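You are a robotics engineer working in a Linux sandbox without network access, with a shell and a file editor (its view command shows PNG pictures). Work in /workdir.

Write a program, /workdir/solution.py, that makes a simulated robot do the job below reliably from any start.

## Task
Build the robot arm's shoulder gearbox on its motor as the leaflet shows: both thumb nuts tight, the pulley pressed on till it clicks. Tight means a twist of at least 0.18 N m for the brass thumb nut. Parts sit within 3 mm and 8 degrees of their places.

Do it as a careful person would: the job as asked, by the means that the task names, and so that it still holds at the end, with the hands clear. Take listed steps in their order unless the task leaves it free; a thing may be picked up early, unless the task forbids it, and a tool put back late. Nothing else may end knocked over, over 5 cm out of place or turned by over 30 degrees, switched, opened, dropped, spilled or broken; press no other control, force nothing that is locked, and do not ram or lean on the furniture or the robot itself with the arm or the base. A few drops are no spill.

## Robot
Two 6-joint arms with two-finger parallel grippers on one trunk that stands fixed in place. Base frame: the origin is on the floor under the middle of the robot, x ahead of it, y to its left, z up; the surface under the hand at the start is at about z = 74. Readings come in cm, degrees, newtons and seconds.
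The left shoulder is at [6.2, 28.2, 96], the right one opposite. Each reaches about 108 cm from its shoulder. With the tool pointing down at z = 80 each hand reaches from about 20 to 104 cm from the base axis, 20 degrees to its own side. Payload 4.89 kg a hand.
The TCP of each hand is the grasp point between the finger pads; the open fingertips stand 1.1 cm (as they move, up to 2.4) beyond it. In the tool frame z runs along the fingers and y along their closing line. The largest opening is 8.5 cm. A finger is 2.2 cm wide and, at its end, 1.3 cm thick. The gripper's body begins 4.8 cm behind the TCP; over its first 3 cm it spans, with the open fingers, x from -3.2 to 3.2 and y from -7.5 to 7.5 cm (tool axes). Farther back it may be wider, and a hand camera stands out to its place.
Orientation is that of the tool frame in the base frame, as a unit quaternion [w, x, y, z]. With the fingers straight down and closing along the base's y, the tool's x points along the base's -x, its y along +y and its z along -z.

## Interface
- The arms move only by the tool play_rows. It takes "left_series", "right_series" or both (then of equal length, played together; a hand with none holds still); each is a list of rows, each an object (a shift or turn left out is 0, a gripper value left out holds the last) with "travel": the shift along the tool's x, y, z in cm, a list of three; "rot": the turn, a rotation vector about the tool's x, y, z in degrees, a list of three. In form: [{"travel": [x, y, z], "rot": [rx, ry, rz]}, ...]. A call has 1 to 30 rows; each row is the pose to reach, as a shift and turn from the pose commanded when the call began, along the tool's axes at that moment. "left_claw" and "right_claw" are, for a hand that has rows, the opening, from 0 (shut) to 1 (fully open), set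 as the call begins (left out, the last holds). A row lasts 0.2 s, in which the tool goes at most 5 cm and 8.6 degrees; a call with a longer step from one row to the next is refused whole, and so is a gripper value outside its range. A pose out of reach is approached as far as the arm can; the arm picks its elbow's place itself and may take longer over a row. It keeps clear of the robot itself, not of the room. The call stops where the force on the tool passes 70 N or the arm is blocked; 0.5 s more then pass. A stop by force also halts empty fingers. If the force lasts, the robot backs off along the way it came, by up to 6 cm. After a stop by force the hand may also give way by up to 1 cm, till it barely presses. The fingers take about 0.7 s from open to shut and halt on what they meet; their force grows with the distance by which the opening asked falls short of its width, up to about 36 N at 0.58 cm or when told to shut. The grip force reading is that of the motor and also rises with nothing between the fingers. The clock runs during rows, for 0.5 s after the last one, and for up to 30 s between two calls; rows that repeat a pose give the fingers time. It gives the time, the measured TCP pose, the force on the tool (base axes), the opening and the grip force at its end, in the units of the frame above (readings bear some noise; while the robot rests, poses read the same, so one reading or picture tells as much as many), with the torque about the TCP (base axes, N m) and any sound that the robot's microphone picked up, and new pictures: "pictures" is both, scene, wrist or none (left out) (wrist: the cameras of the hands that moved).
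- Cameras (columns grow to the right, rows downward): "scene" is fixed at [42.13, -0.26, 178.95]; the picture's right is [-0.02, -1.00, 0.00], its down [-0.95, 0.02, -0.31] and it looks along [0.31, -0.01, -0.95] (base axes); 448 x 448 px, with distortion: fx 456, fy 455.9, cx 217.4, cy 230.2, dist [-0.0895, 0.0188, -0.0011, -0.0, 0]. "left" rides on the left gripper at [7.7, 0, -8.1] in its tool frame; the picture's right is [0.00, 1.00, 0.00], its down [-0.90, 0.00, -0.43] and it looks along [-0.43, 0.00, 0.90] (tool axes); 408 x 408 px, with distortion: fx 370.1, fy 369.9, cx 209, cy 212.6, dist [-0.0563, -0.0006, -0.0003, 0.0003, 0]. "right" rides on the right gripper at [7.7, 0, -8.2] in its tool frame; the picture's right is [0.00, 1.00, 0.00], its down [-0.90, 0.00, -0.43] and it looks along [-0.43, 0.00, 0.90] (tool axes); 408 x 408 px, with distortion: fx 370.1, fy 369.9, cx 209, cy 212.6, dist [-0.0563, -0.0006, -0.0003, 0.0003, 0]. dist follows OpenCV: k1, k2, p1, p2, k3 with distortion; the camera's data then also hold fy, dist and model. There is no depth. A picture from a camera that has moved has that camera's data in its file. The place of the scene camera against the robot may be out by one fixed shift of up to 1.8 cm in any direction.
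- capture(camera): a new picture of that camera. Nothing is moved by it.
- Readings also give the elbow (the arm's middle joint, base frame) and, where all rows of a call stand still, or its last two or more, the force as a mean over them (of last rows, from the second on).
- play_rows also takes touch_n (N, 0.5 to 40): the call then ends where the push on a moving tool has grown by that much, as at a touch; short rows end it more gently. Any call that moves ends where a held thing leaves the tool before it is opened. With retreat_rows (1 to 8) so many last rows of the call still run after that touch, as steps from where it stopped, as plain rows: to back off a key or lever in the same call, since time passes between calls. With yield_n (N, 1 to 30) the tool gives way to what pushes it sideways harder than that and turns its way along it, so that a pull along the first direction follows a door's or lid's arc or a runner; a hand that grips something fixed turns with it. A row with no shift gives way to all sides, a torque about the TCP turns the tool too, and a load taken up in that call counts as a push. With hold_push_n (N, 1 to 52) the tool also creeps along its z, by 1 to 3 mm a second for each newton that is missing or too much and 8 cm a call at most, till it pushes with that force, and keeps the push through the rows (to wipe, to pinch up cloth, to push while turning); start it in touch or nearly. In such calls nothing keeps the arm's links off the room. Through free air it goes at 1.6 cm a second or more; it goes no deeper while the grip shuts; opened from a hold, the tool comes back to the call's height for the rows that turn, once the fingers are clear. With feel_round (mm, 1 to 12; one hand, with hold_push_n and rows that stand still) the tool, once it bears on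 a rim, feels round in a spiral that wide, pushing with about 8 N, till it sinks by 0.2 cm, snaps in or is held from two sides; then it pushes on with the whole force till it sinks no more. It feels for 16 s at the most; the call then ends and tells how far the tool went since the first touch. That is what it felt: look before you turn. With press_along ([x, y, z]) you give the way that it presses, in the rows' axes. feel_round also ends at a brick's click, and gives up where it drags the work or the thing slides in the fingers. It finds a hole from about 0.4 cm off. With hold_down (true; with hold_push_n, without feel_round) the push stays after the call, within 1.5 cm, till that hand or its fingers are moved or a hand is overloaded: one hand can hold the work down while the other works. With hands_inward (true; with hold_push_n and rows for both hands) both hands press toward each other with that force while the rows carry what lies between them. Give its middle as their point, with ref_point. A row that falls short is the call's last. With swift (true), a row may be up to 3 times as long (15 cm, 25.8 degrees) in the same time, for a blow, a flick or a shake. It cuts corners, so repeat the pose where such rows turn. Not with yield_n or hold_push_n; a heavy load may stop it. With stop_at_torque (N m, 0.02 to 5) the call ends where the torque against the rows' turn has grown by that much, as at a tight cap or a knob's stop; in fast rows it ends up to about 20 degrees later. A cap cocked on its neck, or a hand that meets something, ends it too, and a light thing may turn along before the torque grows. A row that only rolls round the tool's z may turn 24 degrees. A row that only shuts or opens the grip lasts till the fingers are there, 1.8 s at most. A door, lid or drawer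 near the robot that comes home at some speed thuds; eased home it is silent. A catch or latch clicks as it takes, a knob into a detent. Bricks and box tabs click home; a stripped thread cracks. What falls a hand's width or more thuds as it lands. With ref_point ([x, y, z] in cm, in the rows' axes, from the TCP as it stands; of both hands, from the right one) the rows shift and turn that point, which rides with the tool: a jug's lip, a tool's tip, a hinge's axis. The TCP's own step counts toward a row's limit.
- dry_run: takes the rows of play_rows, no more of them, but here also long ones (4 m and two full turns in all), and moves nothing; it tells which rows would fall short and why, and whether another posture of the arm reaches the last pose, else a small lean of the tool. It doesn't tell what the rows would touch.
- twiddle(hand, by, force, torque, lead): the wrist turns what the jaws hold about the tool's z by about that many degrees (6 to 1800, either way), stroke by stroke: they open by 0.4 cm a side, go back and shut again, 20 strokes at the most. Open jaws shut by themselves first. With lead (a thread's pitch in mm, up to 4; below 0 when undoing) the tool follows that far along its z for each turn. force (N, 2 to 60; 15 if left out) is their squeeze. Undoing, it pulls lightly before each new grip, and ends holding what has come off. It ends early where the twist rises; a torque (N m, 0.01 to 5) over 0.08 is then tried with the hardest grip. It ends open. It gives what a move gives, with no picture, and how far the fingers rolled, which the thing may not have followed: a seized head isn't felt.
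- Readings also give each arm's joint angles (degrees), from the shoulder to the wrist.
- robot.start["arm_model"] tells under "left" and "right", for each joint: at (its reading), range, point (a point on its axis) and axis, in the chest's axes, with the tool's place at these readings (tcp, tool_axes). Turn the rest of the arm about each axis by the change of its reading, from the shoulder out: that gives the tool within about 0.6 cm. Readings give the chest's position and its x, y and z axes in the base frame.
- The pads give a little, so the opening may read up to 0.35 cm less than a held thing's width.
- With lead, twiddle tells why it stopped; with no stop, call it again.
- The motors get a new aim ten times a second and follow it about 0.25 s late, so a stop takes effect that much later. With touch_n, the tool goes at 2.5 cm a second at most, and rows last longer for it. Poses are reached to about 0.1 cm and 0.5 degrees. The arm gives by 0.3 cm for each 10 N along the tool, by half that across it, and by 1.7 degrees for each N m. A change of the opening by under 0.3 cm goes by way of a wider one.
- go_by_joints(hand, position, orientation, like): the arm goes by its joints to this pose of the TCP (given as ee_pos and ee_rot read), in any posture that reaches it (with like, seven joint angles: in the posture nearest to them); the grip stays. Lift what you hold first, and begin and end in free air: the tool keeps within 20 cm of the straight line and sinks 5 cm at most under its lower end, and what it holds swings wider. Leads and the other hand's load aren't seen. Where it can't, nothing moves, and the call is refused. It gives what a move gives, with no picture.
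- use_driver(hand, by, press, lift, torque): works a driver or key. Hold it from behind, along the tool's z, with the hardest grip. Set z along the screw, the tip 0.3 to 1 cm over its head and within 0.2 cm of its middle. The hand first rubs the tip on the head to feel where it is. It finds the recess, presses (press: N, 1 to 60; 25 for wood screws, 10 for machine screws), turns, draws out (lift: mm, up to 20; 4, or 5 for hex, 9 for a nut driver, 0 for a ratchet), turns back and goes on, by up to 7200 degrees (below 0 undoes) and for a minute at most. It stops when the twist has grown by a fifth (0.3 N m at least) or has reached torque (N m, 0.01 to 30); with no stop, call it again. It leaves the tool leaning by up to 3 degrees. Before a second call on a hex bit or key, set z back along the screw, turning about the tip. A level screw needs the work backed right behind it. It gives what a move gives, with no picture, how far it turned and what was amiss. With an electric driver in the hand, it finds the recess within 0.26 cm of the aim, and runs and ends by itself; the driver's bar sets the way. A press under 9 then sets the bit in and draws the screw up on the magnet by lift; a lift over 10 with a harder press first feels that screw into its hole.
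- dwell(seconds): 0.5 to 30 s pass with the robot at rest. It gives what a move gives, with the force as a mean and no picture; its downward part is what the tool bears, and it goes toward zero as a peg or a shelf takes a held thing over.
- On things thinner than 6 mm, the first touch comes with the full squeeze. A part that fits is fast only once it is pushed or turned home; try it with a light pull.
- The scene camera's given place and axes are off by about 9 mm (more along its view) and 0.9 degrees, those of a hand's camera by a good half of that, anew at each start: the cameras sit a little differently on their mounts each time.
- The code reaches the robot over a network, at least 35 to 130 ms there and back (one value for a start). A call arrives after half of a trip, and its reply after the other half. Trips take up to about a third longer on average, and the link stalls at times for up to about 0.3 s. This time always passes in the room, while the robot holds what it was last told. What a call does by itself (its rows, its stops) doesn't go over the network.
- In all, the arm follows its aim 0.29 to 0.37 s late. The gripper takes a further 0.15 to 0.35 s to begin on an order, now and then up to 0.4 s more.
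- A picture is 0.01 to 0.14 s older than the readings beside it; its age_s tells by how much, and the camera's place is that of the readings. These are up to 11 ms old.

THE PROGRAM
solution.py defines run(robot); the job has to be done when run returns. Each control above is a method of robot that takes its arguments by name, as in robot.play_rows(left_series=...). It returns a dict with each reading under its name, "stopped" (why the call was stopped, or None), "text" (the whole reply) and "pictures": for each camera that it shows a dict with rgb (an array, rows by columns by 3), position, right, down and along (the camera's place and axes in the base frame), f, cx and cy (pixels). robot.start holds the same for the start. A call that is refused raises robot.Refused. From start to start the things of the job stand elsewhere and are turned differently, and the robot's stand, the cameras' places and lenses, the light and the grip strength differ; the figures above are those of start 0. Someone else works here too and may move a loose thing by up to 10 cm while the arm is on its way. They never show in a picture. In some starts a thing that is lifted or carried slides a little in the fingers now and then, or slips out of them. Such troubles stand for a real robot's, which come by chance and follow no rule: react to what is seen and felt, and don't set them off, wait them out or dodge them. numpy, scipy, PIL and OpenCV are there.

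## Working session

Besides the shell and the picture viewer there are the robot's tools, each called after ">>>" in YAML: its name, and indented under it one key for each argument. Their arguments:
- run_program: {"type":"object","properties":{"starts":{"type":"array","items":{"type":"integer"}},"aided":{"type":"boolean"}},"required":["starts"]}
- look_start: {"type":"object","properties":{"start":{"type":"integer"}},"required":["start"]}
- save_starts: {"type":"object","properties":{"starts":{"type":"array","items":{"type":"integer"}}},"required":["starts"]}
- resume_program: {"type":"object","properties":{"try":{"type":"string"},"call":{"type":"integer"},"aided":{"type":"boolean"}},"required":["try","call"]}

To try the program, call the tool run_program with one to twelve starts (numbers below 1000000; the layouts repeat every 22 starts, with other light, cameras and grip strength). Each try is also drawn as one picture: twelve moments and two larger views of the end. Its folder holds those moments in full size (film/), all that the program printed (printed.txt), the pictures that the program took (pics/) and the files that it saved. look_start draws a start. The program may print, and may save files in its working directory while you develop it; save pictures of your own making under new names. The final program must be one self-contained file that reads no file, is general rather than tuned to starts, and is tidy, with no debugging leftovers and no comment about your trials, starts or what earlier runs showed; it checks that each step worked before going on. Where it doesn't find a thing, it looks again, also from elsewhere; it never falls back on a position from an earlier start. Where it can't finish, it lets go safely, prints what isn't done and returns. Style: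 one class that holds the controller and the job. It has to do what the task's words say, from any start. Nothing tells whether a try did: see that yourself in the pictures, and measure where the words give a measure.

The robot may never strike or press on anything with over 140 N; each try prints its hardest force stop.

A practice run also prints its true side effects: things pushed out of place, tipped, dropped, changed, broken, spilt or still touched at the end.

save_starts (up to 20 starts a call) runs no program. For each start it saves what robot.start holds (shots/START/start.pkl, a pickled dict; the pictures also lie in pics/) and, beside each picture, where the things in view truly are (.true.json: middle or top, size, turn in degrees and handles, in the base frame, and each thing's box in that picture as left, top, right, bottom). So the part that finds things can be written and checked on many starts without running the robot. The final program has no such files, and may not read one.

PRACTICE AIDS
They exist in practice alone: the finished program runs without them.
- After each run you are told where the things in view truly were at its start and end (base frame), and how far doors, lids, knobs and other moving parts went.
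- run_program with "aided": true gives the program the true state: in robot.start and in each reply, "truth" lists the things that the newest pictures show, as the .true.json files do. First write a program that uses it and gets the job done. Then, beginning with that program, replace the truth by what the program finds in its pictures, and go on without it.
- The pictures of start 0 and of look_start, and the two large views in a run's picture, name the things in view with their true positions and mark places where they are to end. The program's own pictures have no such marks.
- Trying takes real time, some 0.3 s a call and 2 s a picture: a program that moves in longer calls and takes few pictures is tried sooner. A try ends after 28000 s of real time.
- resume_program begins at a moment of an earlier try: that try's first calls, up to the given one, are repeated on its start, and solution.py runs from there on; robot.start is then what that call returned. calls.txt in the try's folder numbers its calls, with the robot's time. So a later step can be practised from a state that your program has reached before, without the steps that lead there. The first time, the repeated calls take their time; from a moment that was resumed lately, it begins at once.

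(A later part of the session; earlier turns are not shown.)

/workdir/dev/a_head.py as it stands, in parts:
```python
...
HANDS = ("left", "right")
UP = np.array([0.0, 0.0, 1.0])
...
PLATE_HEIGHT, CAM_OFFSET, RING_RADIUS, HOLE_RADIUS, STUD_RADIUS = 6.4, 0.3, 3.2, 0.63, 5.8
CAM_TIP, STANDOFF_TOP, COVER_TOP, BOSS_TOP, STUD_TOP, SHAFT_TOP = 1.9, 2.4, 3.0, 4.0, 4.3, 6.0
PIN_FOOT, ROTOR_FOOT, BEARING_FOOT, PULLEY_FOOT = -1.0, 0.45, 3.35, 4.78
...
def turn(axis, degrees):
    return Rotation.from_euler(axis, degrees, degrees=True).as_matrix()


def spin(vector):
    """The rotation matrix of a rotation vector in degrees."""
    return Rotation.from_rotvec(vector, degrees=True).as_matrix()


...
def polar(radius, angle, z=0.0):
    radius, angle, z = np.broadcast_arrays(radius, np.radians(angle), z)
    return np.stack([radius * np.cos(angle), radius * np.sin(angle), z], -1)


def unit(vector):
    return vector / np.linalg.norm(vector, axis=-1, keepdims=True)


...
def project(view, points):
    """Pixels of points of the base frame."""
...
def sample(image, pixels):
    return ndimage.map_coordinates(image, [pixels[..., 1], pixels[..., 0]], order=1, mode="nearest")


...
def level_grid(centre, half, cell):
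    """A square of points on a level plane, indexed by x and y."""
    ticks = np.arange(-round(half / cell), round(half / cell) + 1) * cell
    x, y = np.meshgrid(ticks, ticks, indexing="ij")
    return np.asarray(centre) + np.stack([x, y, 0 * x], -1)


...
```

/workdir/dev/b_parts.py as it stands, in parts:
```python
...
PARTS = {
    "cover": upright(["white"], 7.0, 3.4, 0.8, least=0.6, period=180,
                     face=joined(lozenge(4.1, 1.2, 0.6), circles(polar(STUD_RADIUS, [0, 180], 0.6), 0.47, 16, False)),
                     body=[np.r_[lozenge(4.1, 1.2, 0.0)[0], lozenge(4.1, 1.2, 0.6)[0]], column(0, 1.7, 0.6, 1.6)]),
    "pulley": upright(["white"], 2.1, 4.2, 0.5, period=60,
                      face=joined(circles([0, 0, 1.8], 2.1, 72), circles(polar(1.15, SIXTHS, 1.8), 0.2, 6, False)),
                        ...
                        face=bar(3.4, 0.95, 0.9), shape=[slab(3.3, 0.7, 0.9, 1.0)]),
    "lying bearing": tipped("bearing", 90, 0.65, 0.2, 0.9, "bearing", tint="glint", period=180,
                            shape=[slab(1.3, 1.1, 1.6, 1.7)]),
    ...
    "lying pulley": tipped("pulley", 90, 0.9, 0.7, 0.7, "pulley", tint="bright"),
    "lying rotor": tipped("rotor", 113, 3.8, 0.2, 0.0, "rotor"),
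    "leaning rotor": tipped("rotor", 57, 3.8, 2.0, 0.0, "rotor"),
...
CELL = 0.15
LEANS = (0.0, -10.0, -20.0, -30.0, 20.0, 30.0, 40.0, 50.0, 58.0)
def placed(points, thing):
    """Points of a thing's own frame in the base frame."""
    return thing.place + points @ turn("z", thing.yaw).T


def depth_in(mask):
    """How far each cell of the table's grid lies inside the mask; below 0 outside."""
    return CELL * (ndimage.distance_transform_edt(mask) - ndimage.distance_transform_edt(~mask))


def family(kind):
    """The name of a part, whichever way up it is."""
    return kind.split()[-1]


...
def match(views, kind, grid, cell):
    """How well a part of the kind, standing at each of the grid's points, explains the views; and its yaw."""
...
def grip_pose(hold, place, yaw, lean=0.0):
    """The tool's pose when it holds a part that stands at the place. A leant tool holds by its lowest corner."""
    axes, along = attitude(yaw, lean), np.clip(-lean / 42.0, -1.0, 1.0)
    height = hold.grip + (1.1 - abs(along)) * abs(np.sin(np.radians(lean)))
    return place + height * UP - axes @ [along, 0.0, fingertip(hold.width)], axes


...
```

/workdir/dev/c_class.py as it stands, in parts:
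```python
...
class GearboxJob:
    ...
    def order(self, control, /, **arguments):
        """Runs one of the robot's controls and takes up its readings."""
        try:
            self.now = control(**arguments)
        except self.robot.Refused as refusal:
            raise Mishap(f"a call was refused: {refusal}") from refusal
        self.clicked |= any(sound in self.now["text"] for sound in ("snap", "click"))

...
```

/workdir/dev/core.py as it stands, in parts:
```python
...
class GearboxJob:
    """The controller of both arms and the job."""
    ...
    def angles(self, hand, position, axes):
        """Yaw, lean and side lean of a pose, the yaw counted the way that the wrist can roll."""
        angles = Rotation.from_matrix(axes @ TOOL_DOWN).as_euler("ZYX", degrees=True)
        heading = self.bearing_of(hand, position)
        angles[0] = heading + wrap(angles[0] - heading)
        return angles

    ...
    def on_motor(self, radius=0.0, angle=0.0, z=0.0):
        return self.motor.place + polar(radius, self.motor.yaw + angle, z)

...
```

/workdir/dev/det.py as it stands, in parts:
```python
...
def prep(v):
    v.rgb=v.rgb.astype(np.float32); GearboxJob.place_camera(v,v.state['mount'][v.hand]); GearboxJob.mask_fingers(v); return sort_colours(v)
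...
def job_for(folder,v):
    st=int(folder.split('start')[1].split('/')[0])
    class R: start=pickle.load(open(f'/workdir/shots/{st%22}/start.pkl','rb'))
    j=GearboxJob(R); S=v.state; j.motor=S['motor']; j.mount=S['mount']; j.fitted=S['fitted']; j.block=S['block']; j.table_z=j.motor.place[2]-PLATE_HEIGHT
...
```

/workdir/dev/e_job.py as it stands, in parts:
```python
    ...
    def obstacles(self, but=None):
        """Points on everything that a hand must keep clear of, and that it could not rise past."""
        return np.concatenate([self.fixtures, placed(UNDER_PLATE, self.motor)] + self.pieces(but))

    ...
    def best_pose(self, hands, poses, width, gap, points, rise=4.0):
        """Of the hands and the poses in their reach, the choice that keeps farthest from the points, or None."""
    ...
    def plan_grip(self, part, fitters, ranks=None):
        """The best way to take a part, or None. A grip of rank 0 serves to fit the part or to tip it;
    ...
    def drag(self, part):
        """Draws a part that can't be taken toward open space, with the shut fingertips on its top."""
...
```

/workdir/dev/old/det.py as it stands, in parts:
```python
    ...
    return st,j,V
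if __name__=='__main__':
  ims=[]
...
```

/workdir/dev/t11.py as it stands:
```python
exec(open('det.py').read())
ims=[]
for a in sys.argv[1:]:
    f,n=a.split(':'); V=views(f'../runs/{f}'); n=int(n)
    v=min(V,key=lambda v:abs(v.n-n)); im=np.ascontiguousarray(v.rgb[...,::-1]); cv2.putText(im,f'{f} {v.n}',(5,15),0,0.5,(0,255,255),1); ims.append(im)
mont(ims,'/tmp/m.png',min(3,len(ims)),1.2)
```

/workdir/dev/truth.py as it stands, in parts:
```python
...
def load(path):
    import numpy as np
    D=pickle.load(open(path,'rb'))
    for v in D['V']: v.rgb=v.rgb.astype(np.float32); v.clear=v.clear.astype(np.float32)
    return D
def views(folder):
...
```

View /tmp/m.png

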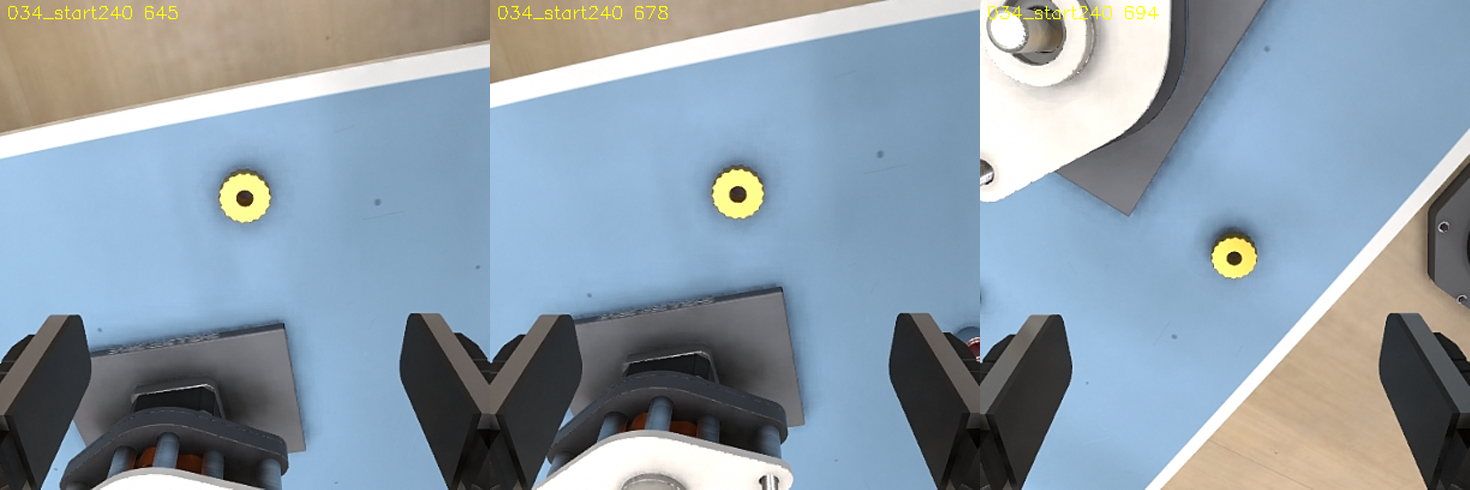

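```bash
cd /workdir/dev; cat > t29.py <<'E'
exec(open('det.py').read())
import os
def stats(f):
    out=[]
    try: L=open(f+'/out.txt').read().split('\n')
    except: return out
    want={}
    for l in L:
        m=re.match(r'(locate|inspect|in hand) (\d+) nut \[([^\]]*)\] \[([^\]]*)\] \S+ (\S+) (\S+)',l)
        if m and len(want)<6: want[int(m[2])]=(m[1],np.array(m[3].split(),float)+np.array(m[4].split(),float),float(m[5]),float(m[6]))
    for v in views(f):
        if v.n in want:
            tag,p,sc,sh=want[v.n]; prep(v)
            px=project(v,p+polar(0.95,np.arange(0,360,10.),1.4))
            rgb=np.median([sample(v.rgb[...,k],px) for k in range(3)],1)
            r,g,b=np.log((rgb+4)/v.table)
            out.append((sc,f.split('/')[-1],v.n,tag,rgb.round(),v.table.round(),round(r-b,2),round(g-(r+b)/2,2),sh))
    return out
from multiprocessing import Pool
F=sorted(glob.glob('../runs/029_*')+glob.glob('../runs/030_*')+glob.glob('../runs/031_*')+glob.glob('../runs/034_*'))
with Pool(2) as P: R=sum(P.map(stats,F),[])
pickle.dump(R,open('/tmp/nutstats.pkl','wb'))
R.sort(key=lambda r:r[6])
for r in R[:30]: print(*r)
print('...')
for r in R[-5:]: print(*r)
R.sort(key=lambda r:r[7]); print()
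for r in R[:8]+R[-3:]: print(*r)
E
OMP_NUM_THREADS=1 python t29.py
```

```text
0.0 034_start236 585 locate [189. 198. 195.] [112. 153. 185.] 0.47 -0.03 0.21
0.27 034_start240 746 locate [255. 255. 152.] [148. 182. 214.] 0.87 0.23 1.0
0.25 034_start240 645 locate [255. 255. 153.] [146. 181. 212.] 0.88 0.22 0.98
0.33 034_start240 813 locate [255. 255. 153.] [145. 180. 211.] 0.88 0.22 1.0
0.43 034_start240 678 locate [255. 255. 143.] [139. 173. 202.] 0.94 0.25 1.0
0.43 034_start240 712 locate [255. 255. 144.] [138. 171. 201.] 0.94 0.25 1.0
0.44 034_start240 780 locate [255. 255. 143.] [137. 170. 199.] 0.94 0.25 1.0
0.98 029_start115 493 locate [237. 210. 105.] [115. 142. 169.] 1.18 0.26 1.0
1.0 030_start133 495 locate [255. 244.  98.] [137. 174. 197.] 1.3 0.37 1.0
1.0 034_start235 587 locate [223. 199.  99.] [106. 138. 178.] 1.31 0.28 1.0
1.0 031_start222 497 locate [255. 239. 109.] [110. 144. 180.] 1.32 0.33 1.0
1.0 030_start128 459 locate [247. 211.  94.] [118. 148. 177.] 1.34 0.29 1.0
1.0 030_start128 429 locate [255. 231.  98.] [139. 177. 211.] 1.35 0.34 1.0
1.0 031_start222 82 locate [255. 232. 106.] [106. 138. 174.] 1.35 0.32 1.0
1.0 031_start228 452 locate [255. 217.  86.] [110. 140. 162.] 1.44 0.32 1.0
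1.0 034_start237 686 locate [250. 217.  95.] [116. 154. 193.] 1.45 0.3 1.0
1.0 029_start120 530 locate [249. 209.  84.] [108. 143. 178.] 1.56 0.33 1.0
1.0 034_start130 498 locate [255. 216.  78.] [124. 161. 190.] 1.57 0.36 1.0
1.0 034_start237 725 locate [226. 188.  75.] [110. 146. 183.] 1.57 0.33 1.0
1.0 031_start227 464 locate [216. 180.  69.] [ 90. 118. 146.] 1.58 0.34 1.0
1.0 030_start126 536 locate [242. 202.  76.] [121. 158. 193.] 1.59 0.35 1.0
1.0 031_start221 475 locate [255. 221.  83.] [121. 165. 203.] 1.6 0.35 1.0
1.0 029_start117 675 locate [216. 183.  74.] [ 98. 135. 175.] 1.61 0.33 1.0
1.0 034_start243 468 locate [227. 187.  69.] [114. 150. 180.] 1.61 0.34 1.0
1.0 034_start243 501 locate [231. 191.  70.] [110. 146. 177.] 1.62 0.34 1.0
1.0 029_start112 488 locate [221. 178.  66.] [ 89. 113. 141.] 1.63 0.36 1.0
1.0 030_start130 538 locate [254. 207.  74.] [118. 155. 182.] 1.63 0.34 1.0
1.0 031_start231 443 locate [215. 177.  71.] [106. 143. 186.] 1.63 0.33 1.0
1.0 034_start233 82 locate [226. 185.  71.] [103. 137. 173.] 1.64 0.34 1.0
1.0 034_start233 424 locate [222. 181.  70.] [102. 136. 171.] 1.64 0.33 1.0
...
0.88 031_start220 439 in hand [90. 65. 13.] [ 75.  97. 115.] 2.11 0.48 0.17
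0.91 034_start239 712 in hand [93. 66. 13.] [ 94. 118. 139.] 2.11 0.5 0.5
0.88 030_start123 459 in hand [87. 61. 12.] [ 84. 104. 125.] 2.12 0.51 0.44
0.84 029_start114 437 in hand [96. 67. 13.] [ 82. 103. 116.] 2.14 0.51 0.5
0.81 029_start114 434 in hand [92. 64. 11.] [ 79.  98. 111.] 2.16 0.52 0.44

0.0 034_start236 585 locate [189. 198. 195.] [112. 153. 185.] 0.47 -0.03 0.21
0.25 034_start240 645 locate [255. 255. 153.] [146. 181. 212.] 0.88 0.22 0.98
0.33 034_start240 813 locate [255. 255. 153.] [145. 180. 211.] 0.88 0.22 1.0
0.27 034_start240 746 locate [255. 255. 152.] [148. 182. 214.] 0.87 0.23 1.0
0.43 034_start240 678 locate [255. 255. 143.] [139. 173. 202.] 0.94 0.25 1.0
0.43 034_start240 712 locate [255. 255. 144.] [138. 171. 201.] 0.94 0.25 1.0
0.44 034_start240 780 locate [255. 255. 143.] [137. 170. 199.] 0.94 0.25 1.0
0.98 029_start115 493 locate [237. 210. 105.] [115. 142. 169.] 1.18 0.26 1.0
0.88 030_start123 459 in hand [87. 61. 12.] [ 84. 104. 125.] 2.12 0.51 0.44
0.84 029_start114 437 in hand [96. 67. 13.] [ 82. 103. 116.] 2.14 0.51 0.5
0.81 029_start114 434 in hand [92. 64. 11.] [ 79.  98. 111.] 2.16 0.52 0.44
```

```bash
cd /workdir/dev; cat > t30.py <<'E'
import re,glob,numpy as np,collections
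D=collections.defaultdict(list)
for f in sorted(sum([glob.glob(f'../runs/{n}_*/out.txt') for n in ('024','025','026','029','030','031','034')],[])):
    if 'start240' in f: continue
    for l in open(f):
        m=re.match(r'(locate|inspect) (\d+) ([a-z ]+) \[([^\]]*)\] \[([^\]]*)\] \S+ (\S+) (\S+)',l)
        if m: D[m[1],m[3]].append((float(m[6]),float(m[7]),f.split('/')[2],int(m[2]),np.linalg.norm(np.array(m[5].split(),float)).round(2)))
for k,v in sorted(D.items()):
    s=np.array([x[:2] for x in v])
    print(k,len(v),'score pct',np.percentile(s[:,0],[2,5,10,50]).round(2),'share',np.percentile(s[:,1],[2,5,10,50]).round(2))
    if k[0]=='locate':
        print('    low score, high share',[(a,b,c,d) for a,b,c,d,e in v if a<0.8 and b>0.7][:12])
    else:
        print('    lowest',[(a,b,c,d,float(e)) for a,b,c,d,e in sorted(v)[:8]])
E
python t30.py
```

```text
('inspect', 'bearing') 131 score pct [0.   0.   0.   0.65] share [0.28 0.31 0.39 0.72]
    lowest [(0.0, 0.28, '029_start115', 118, 0.53), (0.0, 0.28, '029_start119', 123, 0.61), (0.0, 0.28, '034_start241', 635, 0.64), (0.0, 0.31, '029_start110', 478, 0.62), (0.0, 0.31, '034_start241', 637, 0.83), (0.0, 0.33, '029_start111', 98, 0.86), (0.0, 0.33, '029_start111', 102, 0.41), (0.0, 0.33, '029_start115', 116, 0.36)]
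('inspect', 'cover') 63 score pct [0.13 0.14 0.2  0.79] share [0.21 0.23 0.31 0.78]
    lowest [(0.12, 0.33, '030_start122', 525, 0.69), (0.13, 0.21, '034_start235', 457, 0.14), (0.14, 0.28, '034_start235', 459, 0.81), (0.14, 0.35, '034_start234', 448, 0.62), (0.15, 0.17, '034_start235', 455, 0.49), (0.17, 0.3, '034_start234', 446, 0.56), (0.2, 0.23, '034_start234', 450, 0.67), (0.21, 0.24, '030_start122', 523, 0.81)]
('inspect', 'disc') 124 score pct [0.   0.   0.66 0.85] share [0.27 0.28 0.68 0.74]
    lowest [(0.0, 0.23, '025_start39', 124, 0.66), (0.0, 0.26, '031_start223', 156, 0.78), (0.0, 0.27, '025_start39', 122, 0.74), (0.0, 0.27, '030_start130', 124, 0.72), (0.0, 0.28, '030_start130', 122, 0.71), (0.0, 0.28, '034_start241', 131, 0.76), (0.0, 0.29, '031_start223', 152, 0.69), (0.0, 0.29, '034_start241', 127, 0.71)]
('inspect', 'nut') 103 score pct [1. 1. 1. 1.] share [0.79 0.81 0.85 0.92]
    lowest [(1.0, 0.77, '029_start111', 1044, 0.06), (1.0, 0.77, '030_start122', 691, 0.07), (1.0, 0.79, '025_start29', 497, 0.02), (1.0, 0.79, '031_start227', 542, 0.02), (1.0, 0.81, '030_start130', 564, 0.03), (1.0, 0.81, '030_start141', 643, 0.02), (1.0, 0.81, '034_start234', 588, 0.08), (1.0, 0.83, '031_start227', 492, 0.03)]
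('inspect', 'pin') 535 score pct [0. 0. 0. 1.] share [0.19 0.22 0.29 0.84]
    lowest [(0.0, 0.12, '025_start33', 494, 0.44), (0.0, 0.12, '025_start39', 490, 0.81), (0.0, 0.16, '025_start40', 217, 0.52), (0.0, 0.16, '025_start41', 487, 0.81), (0.0, 0.16, '029_start117', 166, 0.55), (0.0, 0.16, '030_start125', 266, 0.57), (0.0, 0.16, '034_start238', 304, 0.4), (0.0, 0.19, '025_start39', 296, 0.88)]
('inspect', 'pulley') 50 score pct [0.7  0.7  0.72 0.75] share [0.68 0.69 0.69 0.75]
    lowest [(0.7, 0.71, '029_start112', 589, 0.05), (0.7, 0.74, '030_start128', 542, 0.03), (0.7, 0.79, '029_start111', 1212, 0.05), (0.71, 0.69, '031_start231', 592, 0.07), (0.71, 0.77, '029_start114', 561, 0.05), (0.72, 0.68, '031_start229', 698, 0.06), (0.72, 0.71, '031_start222', 673, 0.02), (0.72, 0.75, '030_start125', 895, 0.02)]
('inspect', 'rotor') 69 score pct [0.   0.   0.   0.87] share [0.17 0.19 0.23 0.69]
    lowest [(0.0, 0.15, '029_start119', 783, 0.84), (0.0, 0.17, '029_start111', 463, 0.79), (0.0, 0.17, '029_start119', 781, 0.91), (0.0, 0.19, '025_start28', 350, 0.59), (0.0, 0.19, '029_start119', 785, 0.61), (0.0, 0.21, '025_start28', 354, 0.79), (0.0, 0.21, '029_start111', 648, 0.84), (0.0, 0.23, '025_start28', 352, 0.68)]
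('locate', 'bearing') 152 score pct [0.93 0.94 0.95 0.98] share [0.81 0.89 0.92 1.  ]
    low score, high share []
('locate', 'cover') 72 score pct [0.91 0.94 0.95 0.99] share [0.88 0.9  0.91 0.97]
    low score, high share []
('locate', 'disc') 84 score pct [0.9  0.92 0.92 0.93] share [0.7  0.89 0.92 0.95]
    low score, high share []
('locate', 'inverted nut') 2 score pct [1. 1. 1. 1.] share [1. 1. 1. 1.]
    low score, high share []
('locate', 'inverted pulley') 4 score pct [0.97 0.97 0.97 0.97] share [1. 1. 1. 1.]
    low score, high share []
('locate', 'lying pin') 141 score pct [0.31 0.31 0.32 0.99] share [0.   0.   0.16 0.62]
    low score, high share [(0.78, 0.81, '026_start3', 1121), (0.75, 0.78, '030_start141', 398)]
('locate', 'nut') 222 score pct [0.   0.88 0.99 1.  ] share [0.39 0.98 1.   1.  ]
    low score, high share []
('locate', 'pin') 617 score pct [0.34 0.94 1.   1.  ] share [0.41 0.88 0.94 1.  ]
    low score, high share []
('locate', 'pulley') 139 score pct [0.64 0.65 0.65 0.96] share [0.66 0.66 0.67 0.96]
    low score, high share []
('locate', 'rotor') 91 score pct [0.84 0.87 0.87 0.88] share [0.62 0.74 0.83 0.9 ]
    low score, high share [(0.71, 0.71, '024_start20', 212)]
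```

```bash
cd /workdir/dev; grep -v "^   #" ../runs/034_start236/out.txt | sed -n '125,175p' | cut -c1-250; python t11.py 034_start236:585 034_start236:600 034_start236:604 034_start236:608 034_start236:612 034_start236:640
```

```text
pick 483 825.0 cover [91.46 35.7  73.98] left 0 [-0.  0.  0.] 4.44
in hand 490 cover [91.47 35.66 73.99] [-0.06 -0.05  0.  ] 160.77 0.75 0.44
gripped 491 3.34 [0.   0.   3.07] 23.5
in hand 493 cover [85.95  5.08 88.38] [-0.11  0.02  0.  ] 89.1 0.65 0.47
lowered 505 cover [0.02 0.   0.05] [0.7 1.  7. ] [-71.45  -0.37   0.27]
release 505 cover [86.02  5.01 82.83]
inspect 510 cover [86.    5.   82.78] [-0.02  0.07  0.  ] 89.89 0.76 0.84
FITTED cover 11 866.0
locate 515 nut [ 77.3  -31.35  73.98] [0.22 0.09 0.  ] -0.0 1.0 1.0
locate2 515 nut [ 77.52 -31.26  73.98] [ 0. -0.  0.] 0.0 1.0 1.0
pick 515 880.1 nut [ 77.52 -31.26  73.98] right 0 [0. 0. 0.] 3.16
in hand 522 nut [ 77.52 -31.28  73.98] [0.02 0.03 0.  ] -0.0 0.86 0.4
gripped 523 2.76 [-0.01  0.    2.78] 23.7
in hand 525 nut [86.01 -0.82 86.62] [-0.02 -0.01  0.  ] -0.0 0.74 0.21
lowered 531 nut [ 0.01 -0.01 -0.02] [-0.2  0.1  0.8] [29.8  -0.28  0.16]
release 536 nut [85.94 -0.84 83.39]
inspect 541 nut [86.   -0.8  83.38] [-0.04 -0.01  0.  ] -0.0 1.0 0.88
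FITTED nut 12 1111.7
locate 546 nut [98.3   5.55 73.98] [0.12 0.06 0.  ] -0.0 0.99 1.0
locate2 546 nut [98.42  5.62 73.98] [ 0. -0.  0.] 0.0 0.98 1.0
pick 546 1125.1 nut [98.42  5.62 73.98] left 1 [-40. -20.  -0.] 0.35
gripped 555 2.73 [0.78 0.   2.91] 23.9
put_aside 555 nut [98.39  5.62 75.95]
Trouble: the nut slipped out of the fingers.
survey 580 set() 3 []
stock 580 set() [('bearing', [90.2, 22.2]), ('pulley', [89.2, -17.5]), ('nut', [92.8, 5.3])]
locate 585 nut [92.75  5.25 73.98] [-1.46  0.11  0.  ] 0.0 0.0 0.21
locate2 585 inverted nut [91.3   5.36 73.98] [-0.54  0.14  0.  ] 0.0 0.0 0.31
search 601 4 [('nut', [92.9, 5.3, -0.4], 0.89), ('lying nut', [92.9, 5.3, -0.6], 0.72)]
examine 601 [('nut', [92.8, 5.3, 0.0], 0.81)] -> [('nut', [92.9, 5.3, 0.0], 0.89)] 0.0
drag 601 [('nut', [92.9, 5.3, 0.0], 0.89)]
Trouble: the nut can't be got at.
survey 624 set() 3 []
search_all 634 {'nut'} [('nut', [92.7, 5.2, -0.3], 0.92), ('nut', [92.8, 5.2, -0.4], 0.88), ('lying nut', [92.8, 5.1, -0.3], 0.78), ('lying nut', [92.8, 5.3, -0.8], 0.73)]
search 650 4 [('nut', [92.8, 5.2, -0.3], 0.89), ('lying nut', [93.0, 5.2, -0.4], 0.72)]
examine 650 [('nut', [92.7, 5.2, -0.3], 0.92)] -> [('nut', [92.8, 5.2, 0.0], 0.89)] 0.0
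stock 650 set() [('bearing', [90.2, 22.2]), ('pulley', [89.2, -17.5]), ('nut', [92.8, 5.2])]
locate 654 nut [92.84  5.17 73.98] [-1.5  -0.08  0.  ] 0.0 0.0 0.33
locate2 654 inverted nut [91.34  5.09 73.98] [-0.76 -0.17  0.  ] 0.0 0.0 0.21
search 670 4 [('nut', [92.8, 5.2, -0.4], 0.89), ('lying nut', [92.8, 5.2, -0.6], 0.73)]
examine 670 [('nut', [92.8, 5.2, 0.0], 0.89)] -> [('nut', [92.8, 5.2, 0.0], 0.89)] 0.0
drag 670 [('nut', [92.8, 5.2, 0.0], 0.89)]
Trouble: the nut can't be got at.
survey 693 set() 3 []
search_all 703 {'nut'} [('nut', [92.7, 5.2, -0.3], 0.92), ('nut', [92.9, 5.3, -0.3], 0.86), ('lying nut', [92.8, 5.3, -0.9], 0.76), ('lying nut', [92.8, 5.3, -0.9], 0.73)]
search 719 4 [('nut', [92.8, 5.2, -0.3], 0.9), ('lying nut', [92.8, 5.2, -0.4], 0.72)]
examine 719 [('nut', [92.7, 5.2, -0.3], 0.92)] -> [('nut', [92.8, 5.2, 0.0], 0.9)] 0.0
stock 719 set() [('bearing', [90.2, 22.2]), ('pulley', [89.2, -17.5]), ('nut', [92.8, 5.2])]
locate 723 nut [92.84  5.22 73.98] [-1.39  0.    0.  ] -0.0 0.0 0.4
locate2 723 inverted nut [91.45  5.22 73.98] [-0.54  0.07  0.  ] -0.0 0.0 0.4
search 739 4 [('nut', [92.8, 5.2, -0.3], 0.89), ('lying nut', [92.8, 5.2, -0.6], 0.72)]
```

View /tmp/m.png

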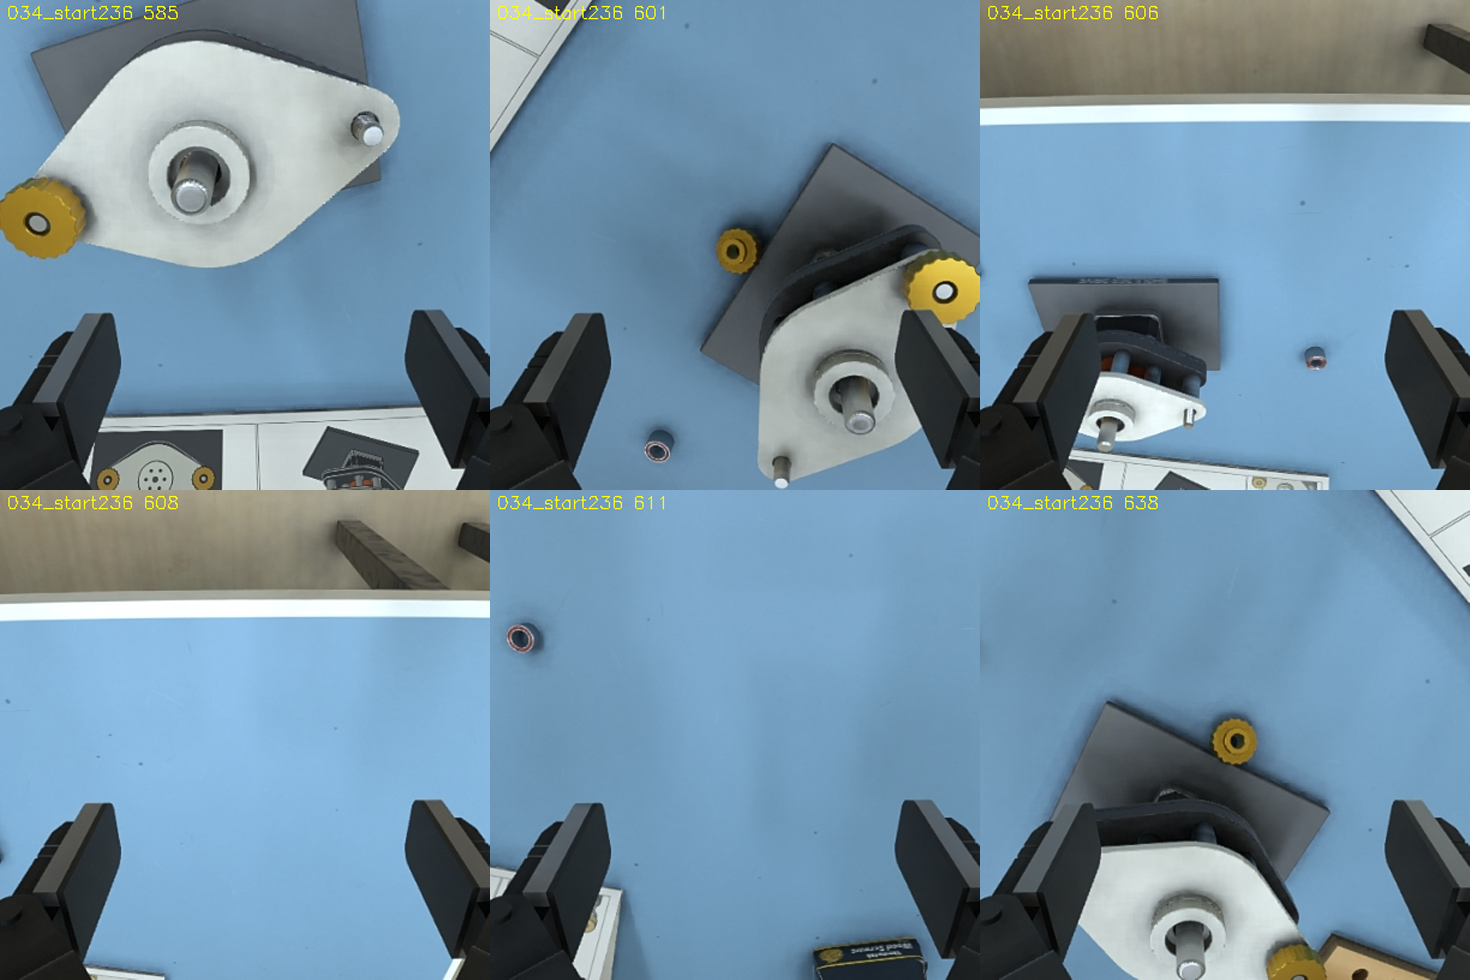

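```bash
cd /workdir/dev; cat > t31.py <<'E'
exec(open('det.py').read())
# motors of all layouts
M={}
for f in sorted(glob.glob('../runs/029_*')+glob.glob('../runs/030_*')+glob.glob('../runs/031_*')):
    st=int(f.split('start')[1])
    for l in open(f+'/out.txt'):
        m=re.match(r'motor \[([^\]]*)\] (\S+)',l)
        if m: M[st%22]=(np.array(m[1].split(),float),float(m[2])); break
pickle.dump(M,open('motors.pkl','wb'))
for k in sorted(M): print(k,*M[k])
E
python t31.py; python - <<'E'
import pickle
s=pickle.load(open('/workdir/shots/0/start.pkl','rb')); print(s['arm_model']['left'])
E
```

```text
0 [81.   10.01 80.38] -89.87
1 [81.    0.01 80.38] -90.04
2 [85.99 15.01 80.36] -90.04
3 [80.99 10.01 80.39] -89.77
4 [81.   -4.99 80.38] -90.21
5 [80.99 -0.   80.39] -89.94
6 [80.99  0.01 80.4 ] -90.08
7 [85.99  9.99 80.37] -90.0
8 [80.99 -4.97 80.39] -90.14
9 [85.99 15.01 80.34] -89.92
10 [85.99  5.01 80.39] -90.07
11 [80.99 10.01 80.37] -90.11
12 [80.99 15.   80.4 ] -89.82
13 [81.01  0.02 80.38] -90.15
14 [85.99 -5.   80.4 ] -90.03
15 [85.99  4.98 80.4 ] -89.85
16 [86.01  5.   80.36] -89.85
17 [80.99 10.   80.39] -89.9
18 [81.02 -0.01 80.39] -89.67
19 [85.98 10.01 80.35] -89.96
20 [85.99 10.01 80.38] -90.0
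21 [80.99 -4.99 80.4 ] -90.03
{'at': [-1.0, 21.3, 0.0, 83.05, 104.36, 89.98, -1.0], 'range': [[-170.0, 170.0], [-95.0, 112.0], [0.0, 0.0], [2.0, 164.0], [-66.0, 273.0], [-170.0, 170.0], [-175.0, 175.0]], 'point': [[6.0, 42.0, 0.0], [6.24, 28.2, 0.0], [6.24, 28.2, 0.0], [21.45, 41.57, 39.6], [59.42, 42.23, 29.88], [59.64, 29.54, 29.88], [69.64, 29.71, 19.88]], 'axis': [[0.0, 0.0, -1.0], [-0.0175, 0.9998, 0.0], [0.0, 0.0, 0.0], [-0.0175, 0.9998, 0.0], [0.0175, -0.9998, 0.0], [0.9998, 0.0175, 0.0001], [-0.0001, 0.0003, 1.0]], 'slides': [False, False, False, False, False, False, False], 'tcp': [69.64, 29.7, 5.68], 'tool_axes': [[-1.0, 0.0, -0.0001], [0.0, 1.0, -0.0003], [0.0001, -0.0003, -1.0]]}
```

```bash
cd /workdir/dev; cat > t32.py <<'E'
exec(open('det.py').read())
M=pickle.load(open('motors.pkl','rb'))
def mock(st,kind):
    class R: start=pickle.load(open(f'/workdir/shots/{st%22}/start.pkl','rb'))
    j=GearboxJob(R); j.motor=Record(place=M[st][0],yaw=M[st][1]); j.table_z=j.motor.place[2]-PLATE_HEIGHT
    j.block=Record(place=j.motor.place,yaw=0.0,body=[]); j.fixtures=np.zeros((0,3))
    grid=level_grid(np.r_[j.motor.place[:2],j.table_z],40,CELL)
    j.table=Record(grid=grid,inside=depth_in((grid[...,0]<102)&(grid[...,0]>64)&(abs(grid[...,1])<45)))
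    name=family(kind); order=['bearing','disc','pin','rotor','cover','nut','pulley']; k=order.index(name)
    if k>=2: j.fitted+=[Record(kind='disc',place=j.on_motor(CAM_OFFSET),yaw=0.)]+[Record(kind='pin',place=j.on_motor(RING_RADIUS,h*360/7,PIN_FOOT),yaw=0.) for h in range(7)]
    if k>=4: j.fitted+=[Record(kind='rotor',place=j.on_motor(z=ROTOR_FOOT),yaw=0.)]
    if k>=5: j.fitted+=[Record(kind='cover',place=j.on_motor(z=STANDOFF_TOP),yaw=j.motor.yaw),Record(kind='nut',place=j.on_motor(STUD_RADIUS,0,COVER_TOP),yaw=0.)]
    return j
def cases(n,seed=0):
    rng=np.random.default_rng(seed); out=[]
    while len(out)<n:
        st=int(rng.integers(22)); kind=rng.choice(['nut','lying nut','lying pin','lying pin','lying pin','lying bearing','bearing','pulley','lying rotor','disc'])
        yaw=rng.uniform(0,360); body=np.concatenate(PARTS[kind].body)@turn('z',yaw).T
        rel=rng.uniform([-10,-12],[10,12]); p=body[:,:2]+rel
        inb=(abs(p)<[5.6,8.0]).all(1)
        if inb.any() and not (abs(rel)<[5.4,7.8]).all(): continue
        if not inb.any() and np.maximum(abs(p)-[5.6,8.0],0).max(1).min()>1.5: continue
        if (abs(p)<2.9).all(1).any(): continue
        out.append((st,str(kind),np.r_[rel,1.0*inb.any()],yaw))
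    return out
class Found(Exception): pass
def study(c):
    st,kind,rel,yaw=c; j=mock(st,kind); part=Record(kind=kind,place=np.r_[j.motor.place[:2],j.table_z]+rel,yaw=yaw); j.parts=[part]
    t=time.time()
    g=j.plan_grip(part,Record(hands=HANDS,lean=0.0))
    if g: return 'grip',time.time()-t,None
    def rd(touch,a): raise Found(touch)
    j.reach_down=rd
    try: j.drag(part)
    except Found as f: x=f.args[0]; return 'drag',time.time()-t,(x.hand,j.angles(x.hand,x.position,x.axes).round(),round(x.room,2))
    except Mishap: return 'none',time.time()-t,None
if __name__=='__main__':
    from multiprocessing import Pool
    C=cases(int(sys.argv[1]))
    with Pool(2) as P: R=P.map(study,C,1)
    import collections
    print(collections.Counter(r[0] for r in R),'time',np.mean([r[1] for r in R]),max(r[1] for r in R))
    pickle.dump((C,R),open('/tmp/cover.pkl','wb'))
    for c,r in zip(C,R):
        if r[0]=='none': print(M[c[0]][0][:2].round(),c[1],c[2].round(1),round(c[3]))
E
time OMP_NUM_THREADS=1 python t32.py 200
```

```text
Counter({'grip': 108, 'drag': 58, 'none': 34}) time 1.853651704788208 12.915148973464966
[81. 10.] lying rotor [2.1 5.5 1. ] 329
[86. 10.] lying nut [ 0.5 -4.6  1. ] 260
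[81. -0.] pulley [0.6 6.9 1. ] 179
[86. 10.] pulley [5.2 0.3 1. ] 6
[81. -0.] bearing [ 4.2 -1.   1. ] 114
[81. 10.] lying rotor [4.2 6.9 1. ] 31
[86.  5.] bearing [4.7 0.5 1. ] 211
[86. 15.] pulley [ 7.8 -5.6  0. ] 114
[81. 10.] lying nut [-2.4 -6.2  1. ] 132
[81. -5.] lying pin [ 4.5 -0.6  1. ] 88
[81. 10.] nut [ 4.3 -3.1  1. ] 237
[81. 10.] lying rotor [1.  4.9 1. ] 318
[86.  5.] lying nut [1.7 6.5 1. ] 171
[86. 10.] bearing [-0.2  4.1  1. ] 145
[86.  5.] lying bearing [ 4.2 -3.8  1. ] 278
[81. 10.] lying rotor [-2.4 -5.8  1. ] 182
[86. 10.] bearing [-4.3  0.5  1. ] 303
[81. 10.] nut [ 2.9 -5.5  1. ] 110
[81. -0.] pulley [-0.2  6.8  1. ] 94
[86. -5.] lying nut [5.2 0.9 1. ] 213
[86. 15.] pulley [1.6 7.5 1. ] 125
[86.  5.] lying nut [-0.8 -4.6  1. ] 29
[86.  5.] lying pin [ 1.4 -4.8  1. ] 239
[81. -5.] bearing [-2.2  5.6  1. ] 199
[86. 15.] lying pin [ 4.1 -3.1  1. ] 281
[86. 15.] lying pin [-0.8  6.4  1. ] 321
[81. 10.] bearing [-1.2 -4.2  1. ] 162
[81. -0.] lying nut [ 0.6 -6.   1. ] 12
[81.  0.] lying pin [4.6 1.4 1. ] 99
[81. 15.] lying pin [-3.7 -3.7  1. ] 294
[81. -5.] lying bearing [-2.   4.5  1. ] 341
[86. 10.] lying rotor [-3.  -7.6  1. ] 244
[81. 10.] lying rotor [-4.  -5.6  1. ] 178
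[81. 15.] lying bearing [-4.4  0.4  1. ] 150
real	3m13.873s
user	6m16.451s
sys	0m1.428s
```

```bash
cd /workdir/dev; grep -h "TRUE dropped" ../runs/0{19,20,21,22,23,24}_*/out.txt 2>/dev/null | grep -o "('[a-z ]*', \[[^]]*\], 'tilt', [^,]*, 'yaw', [^,]*, 'rel', \[[^]]*\]" | python -c "
import sys,re
n=0
for l in sys.stdin:
    n+=1
    m=re.findall(r'\[([^\]]*)\]',l); c=[float(x) for x in m[0].split(',')]; r=[float(x) for x in m[1].split(',')]
    if abs(r[0])<10 and abs(r[1])<7.6: print(l.strip())
print(n)
"
cat > t33.py <<'E'
exec(open('t32.py').read().split("if __name__")[0])
C,R=pickle.load(open('/tmp/cover.pkl','rb'))
C=[c for c,r in zip(C,R) if r[0]=='none']+[(16,'nut',np.array([6.85,0.2,0]),0.0)]
def feas(c):
    st,kind,rel,yaw=c; j=mock(st,kind); part=Record(kind=kind,place=np.r_[j.motor.place[:2],j.table_z]+rel,yaw=yaw); j.parts=[part]
    spec=PARTS[kind]; points=j.obstacles(part); body=placed(np.concatenate(spec.body),part)
    top=body[body[:,2]>body[:,2].max()-0.15].mean(0); out=unit((top-j.motor.place)*[1,1,0]); res=[]
    r=min(spec.radius*0.7,1.5) if not spec.tilt else spec.slack
    offs=[0*out,r*out] if not spec.tilt else [0*out,polar(r,yaw),polar(-r,yaw)]
    for leans,sides in ((LEANS,(0,)),((-45,-60),(0,)),((0,-20,20,40),(-50,-25,25,50))):
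        poses=[]
        for lean,y,s,o in product(leans,np.arange(0,360,10. if len(sides)==1 else 15.),sides,offs):
            p,a=grip_pose(Record(width=0.,grip=-0.3),top+o,y,lean); piv=top+o
            rot=spin(a[:,0]*s); poses.append((piv+rot@(p-piv)+abs(np.sin(np.radians(s)))*0.6*UP,rot@a))
        t=j.best_pose(HANDS,poses,0.,0.,points)
        res.append(t and (t.hand,j.angles(t.hand,t.position,t.axes).round().tolist(),round(float(t.room),2)))
    return res
from multiprocessing import Pool
with Pool(2) as P: Q=P.map(feas,C,1)
for c,q in zip(C,Q): print(M[c[0]][0][:2].round(),c[1],c[2].round(1),round(c[3]),q)
E
time OMP_NUM_THREADS=1 python t33.py
```

```text
0
[81. 10.] lying rotor [2.1 5.5 1. ] 329 [None, None, None]
[86. 10.] lying nut [ 0.5 -4.6  1. ] 260 [None, None, None]
[81. -0.] pulley [0.6 6.9 1. ] 179 [('left', [-110.0, -10.0, 0.0], 0.1), None, ('left', [-15.0, 0.0, -50.0], 0.25)]
[86. 10.] pulley [5.2 0.3 1. ] 6 [None, None, ('left', [0.0, 0.0, -25.0], 0.81)]
[81. -0.] bearing [ 4.2 -1.   1. ] 114 [None, None, None]
[81. 10.] lying rotor [4.2 6.9 1. ] 31 [None, None, ('left', [-15.0, 20.0, -50.0], 0.11)]
[86.  5.] bearing [4.7 0.5 1. ] 211 [None, None, None]
[86. 15.] pulley [ 7.8 -5.6  0. ] 114 [('left', [140.0, 20.0, 0.0], 0.56), None, ('right', [-15.0, 0.0, 50.0], 3.47)]
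[81. 10.] lying nut [-2.4 -6.2  1. ] 132 [None, ('left', [30.0, -60.0, 0.0], 0.14), ('left', [-45.0, 20.0, 50.0], 0.11)]
[81. -5.] lying pin [ 4.5 -0.6  1. ] 88 [None, None, None]
[81. 10.] nut [ 4.3 -3.1  1. ] 237 [('right', [-80.0, 50.0, 0.0], 0.27), ('right', [100.0, -45.0, 0.0], 0.19), ('left', [-15.0, 0.0, 25.0], 0.45)]
[81. 10.] lying rotor [1.  4.9 1. ] 318 [None, None, None]
[86.  5.] lying nut [1.7 6.5 1. ] 171 [None, None, None]
[86. 10.] bearing [-0.2  4.1  1. ] 145 [None, None, None]
[86.  5.] lying bearing [ 4.2 -3.8  1. ] 278 [('right', [-80.0, 58.0, 0.0], 0.13), None, ('right', [0.0, 0.0, 50.0], 0.23)]
[81. 10.] lying rotor [-2.4 -5.8  1. ] 182 [None, None, None]
[86. 10.] bearing [-4.3  0.5  1. ] 303 [None, None, None]
[81. 10.] nut [ 2.9 -5.5  1. ] 110 [('right', [110.0, -20.0, 0.0], 0.18), ('right', [110.0, -45.0, -0.0], 0.17), ('right', [15.0, 0.0, 50.0], 0.41)]
[81. -0.] pulley [-0.2  6.8  1. ] 94 [('left', [90.0, 58.0, -0.0], 0.12), None, ('left', [0.0, 0.0, -50.0], 0.11)]
[86. -5.] lying nut [5.2 0.9 1. ] 213 [None, None, ('left', [0.0, 0.0, -50.0], 0.29)]
[86. 15.] pulley [1.6 7.5 1. ] 125 [('left', [-110.0, -10.0, 0.0], 1.05), ('left', [-50.0, -45.0, 0.0], 0.88), ('left', [60.0, 0.0, -25.0], 0.96)]
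[86.  5.] lying nut [-0.8 -4.6  1. ] 29 [None, None, None]
[86.  5.] lying pin [ 1.4 -4.8  1. ] 239 [None, None, None]
[81. -5.] bearing [-2.2  5.6  1. ] 199 [('right', [150.0, 58.0, 0.0], 0.12), None, ('left', [-120.0, 20.0, 50.0], 0.19)]
[86. 15.] lying pin [ 4.1 -3.1  1. ] 281 [None, None, ('left', [-30.0, 0.0, 50.0], 0.21)]
[86. 15.] lying pin [-0.8  6.4  1. ] 321 [None, None, ('left', [-135.0, 20.0, 50.0], 0.24)]
[81. 10.] bearing [-1.2 -4.2  1. ] 162 [None, None, None]
[81. -0.] lying nut [ 0.6 -6.   1. ] 12 [None, None, None]
[81.  0.] lying pin [4.6 1.4 1. ] 99 [None, None, None]
[81. 15.] lying pin [-3.7 -3.7  1. ] 294 [None, None, None]
[81. -5.] lying bearing [-2.   4.5  1. ] 341 [None, None, None]
[86. 10.] lying rotor [-3.  -7.6  1. ] 244 [None, None, None]
[81. 10.] lying rotor [-4.  -5.6  1. ] 178 [None, None, None]
[81. 15.] lying bearing [-4.4  0.4  1. ] 150 [None, None, None]
[86.  5.] nut [6.8 0.2 0. ] 0 [None, None, ('left', [-165.0, -20.0, 50.0], 1.48)]
real	1m33.092s
user	3m1.009s
sys	0m0.609s
```

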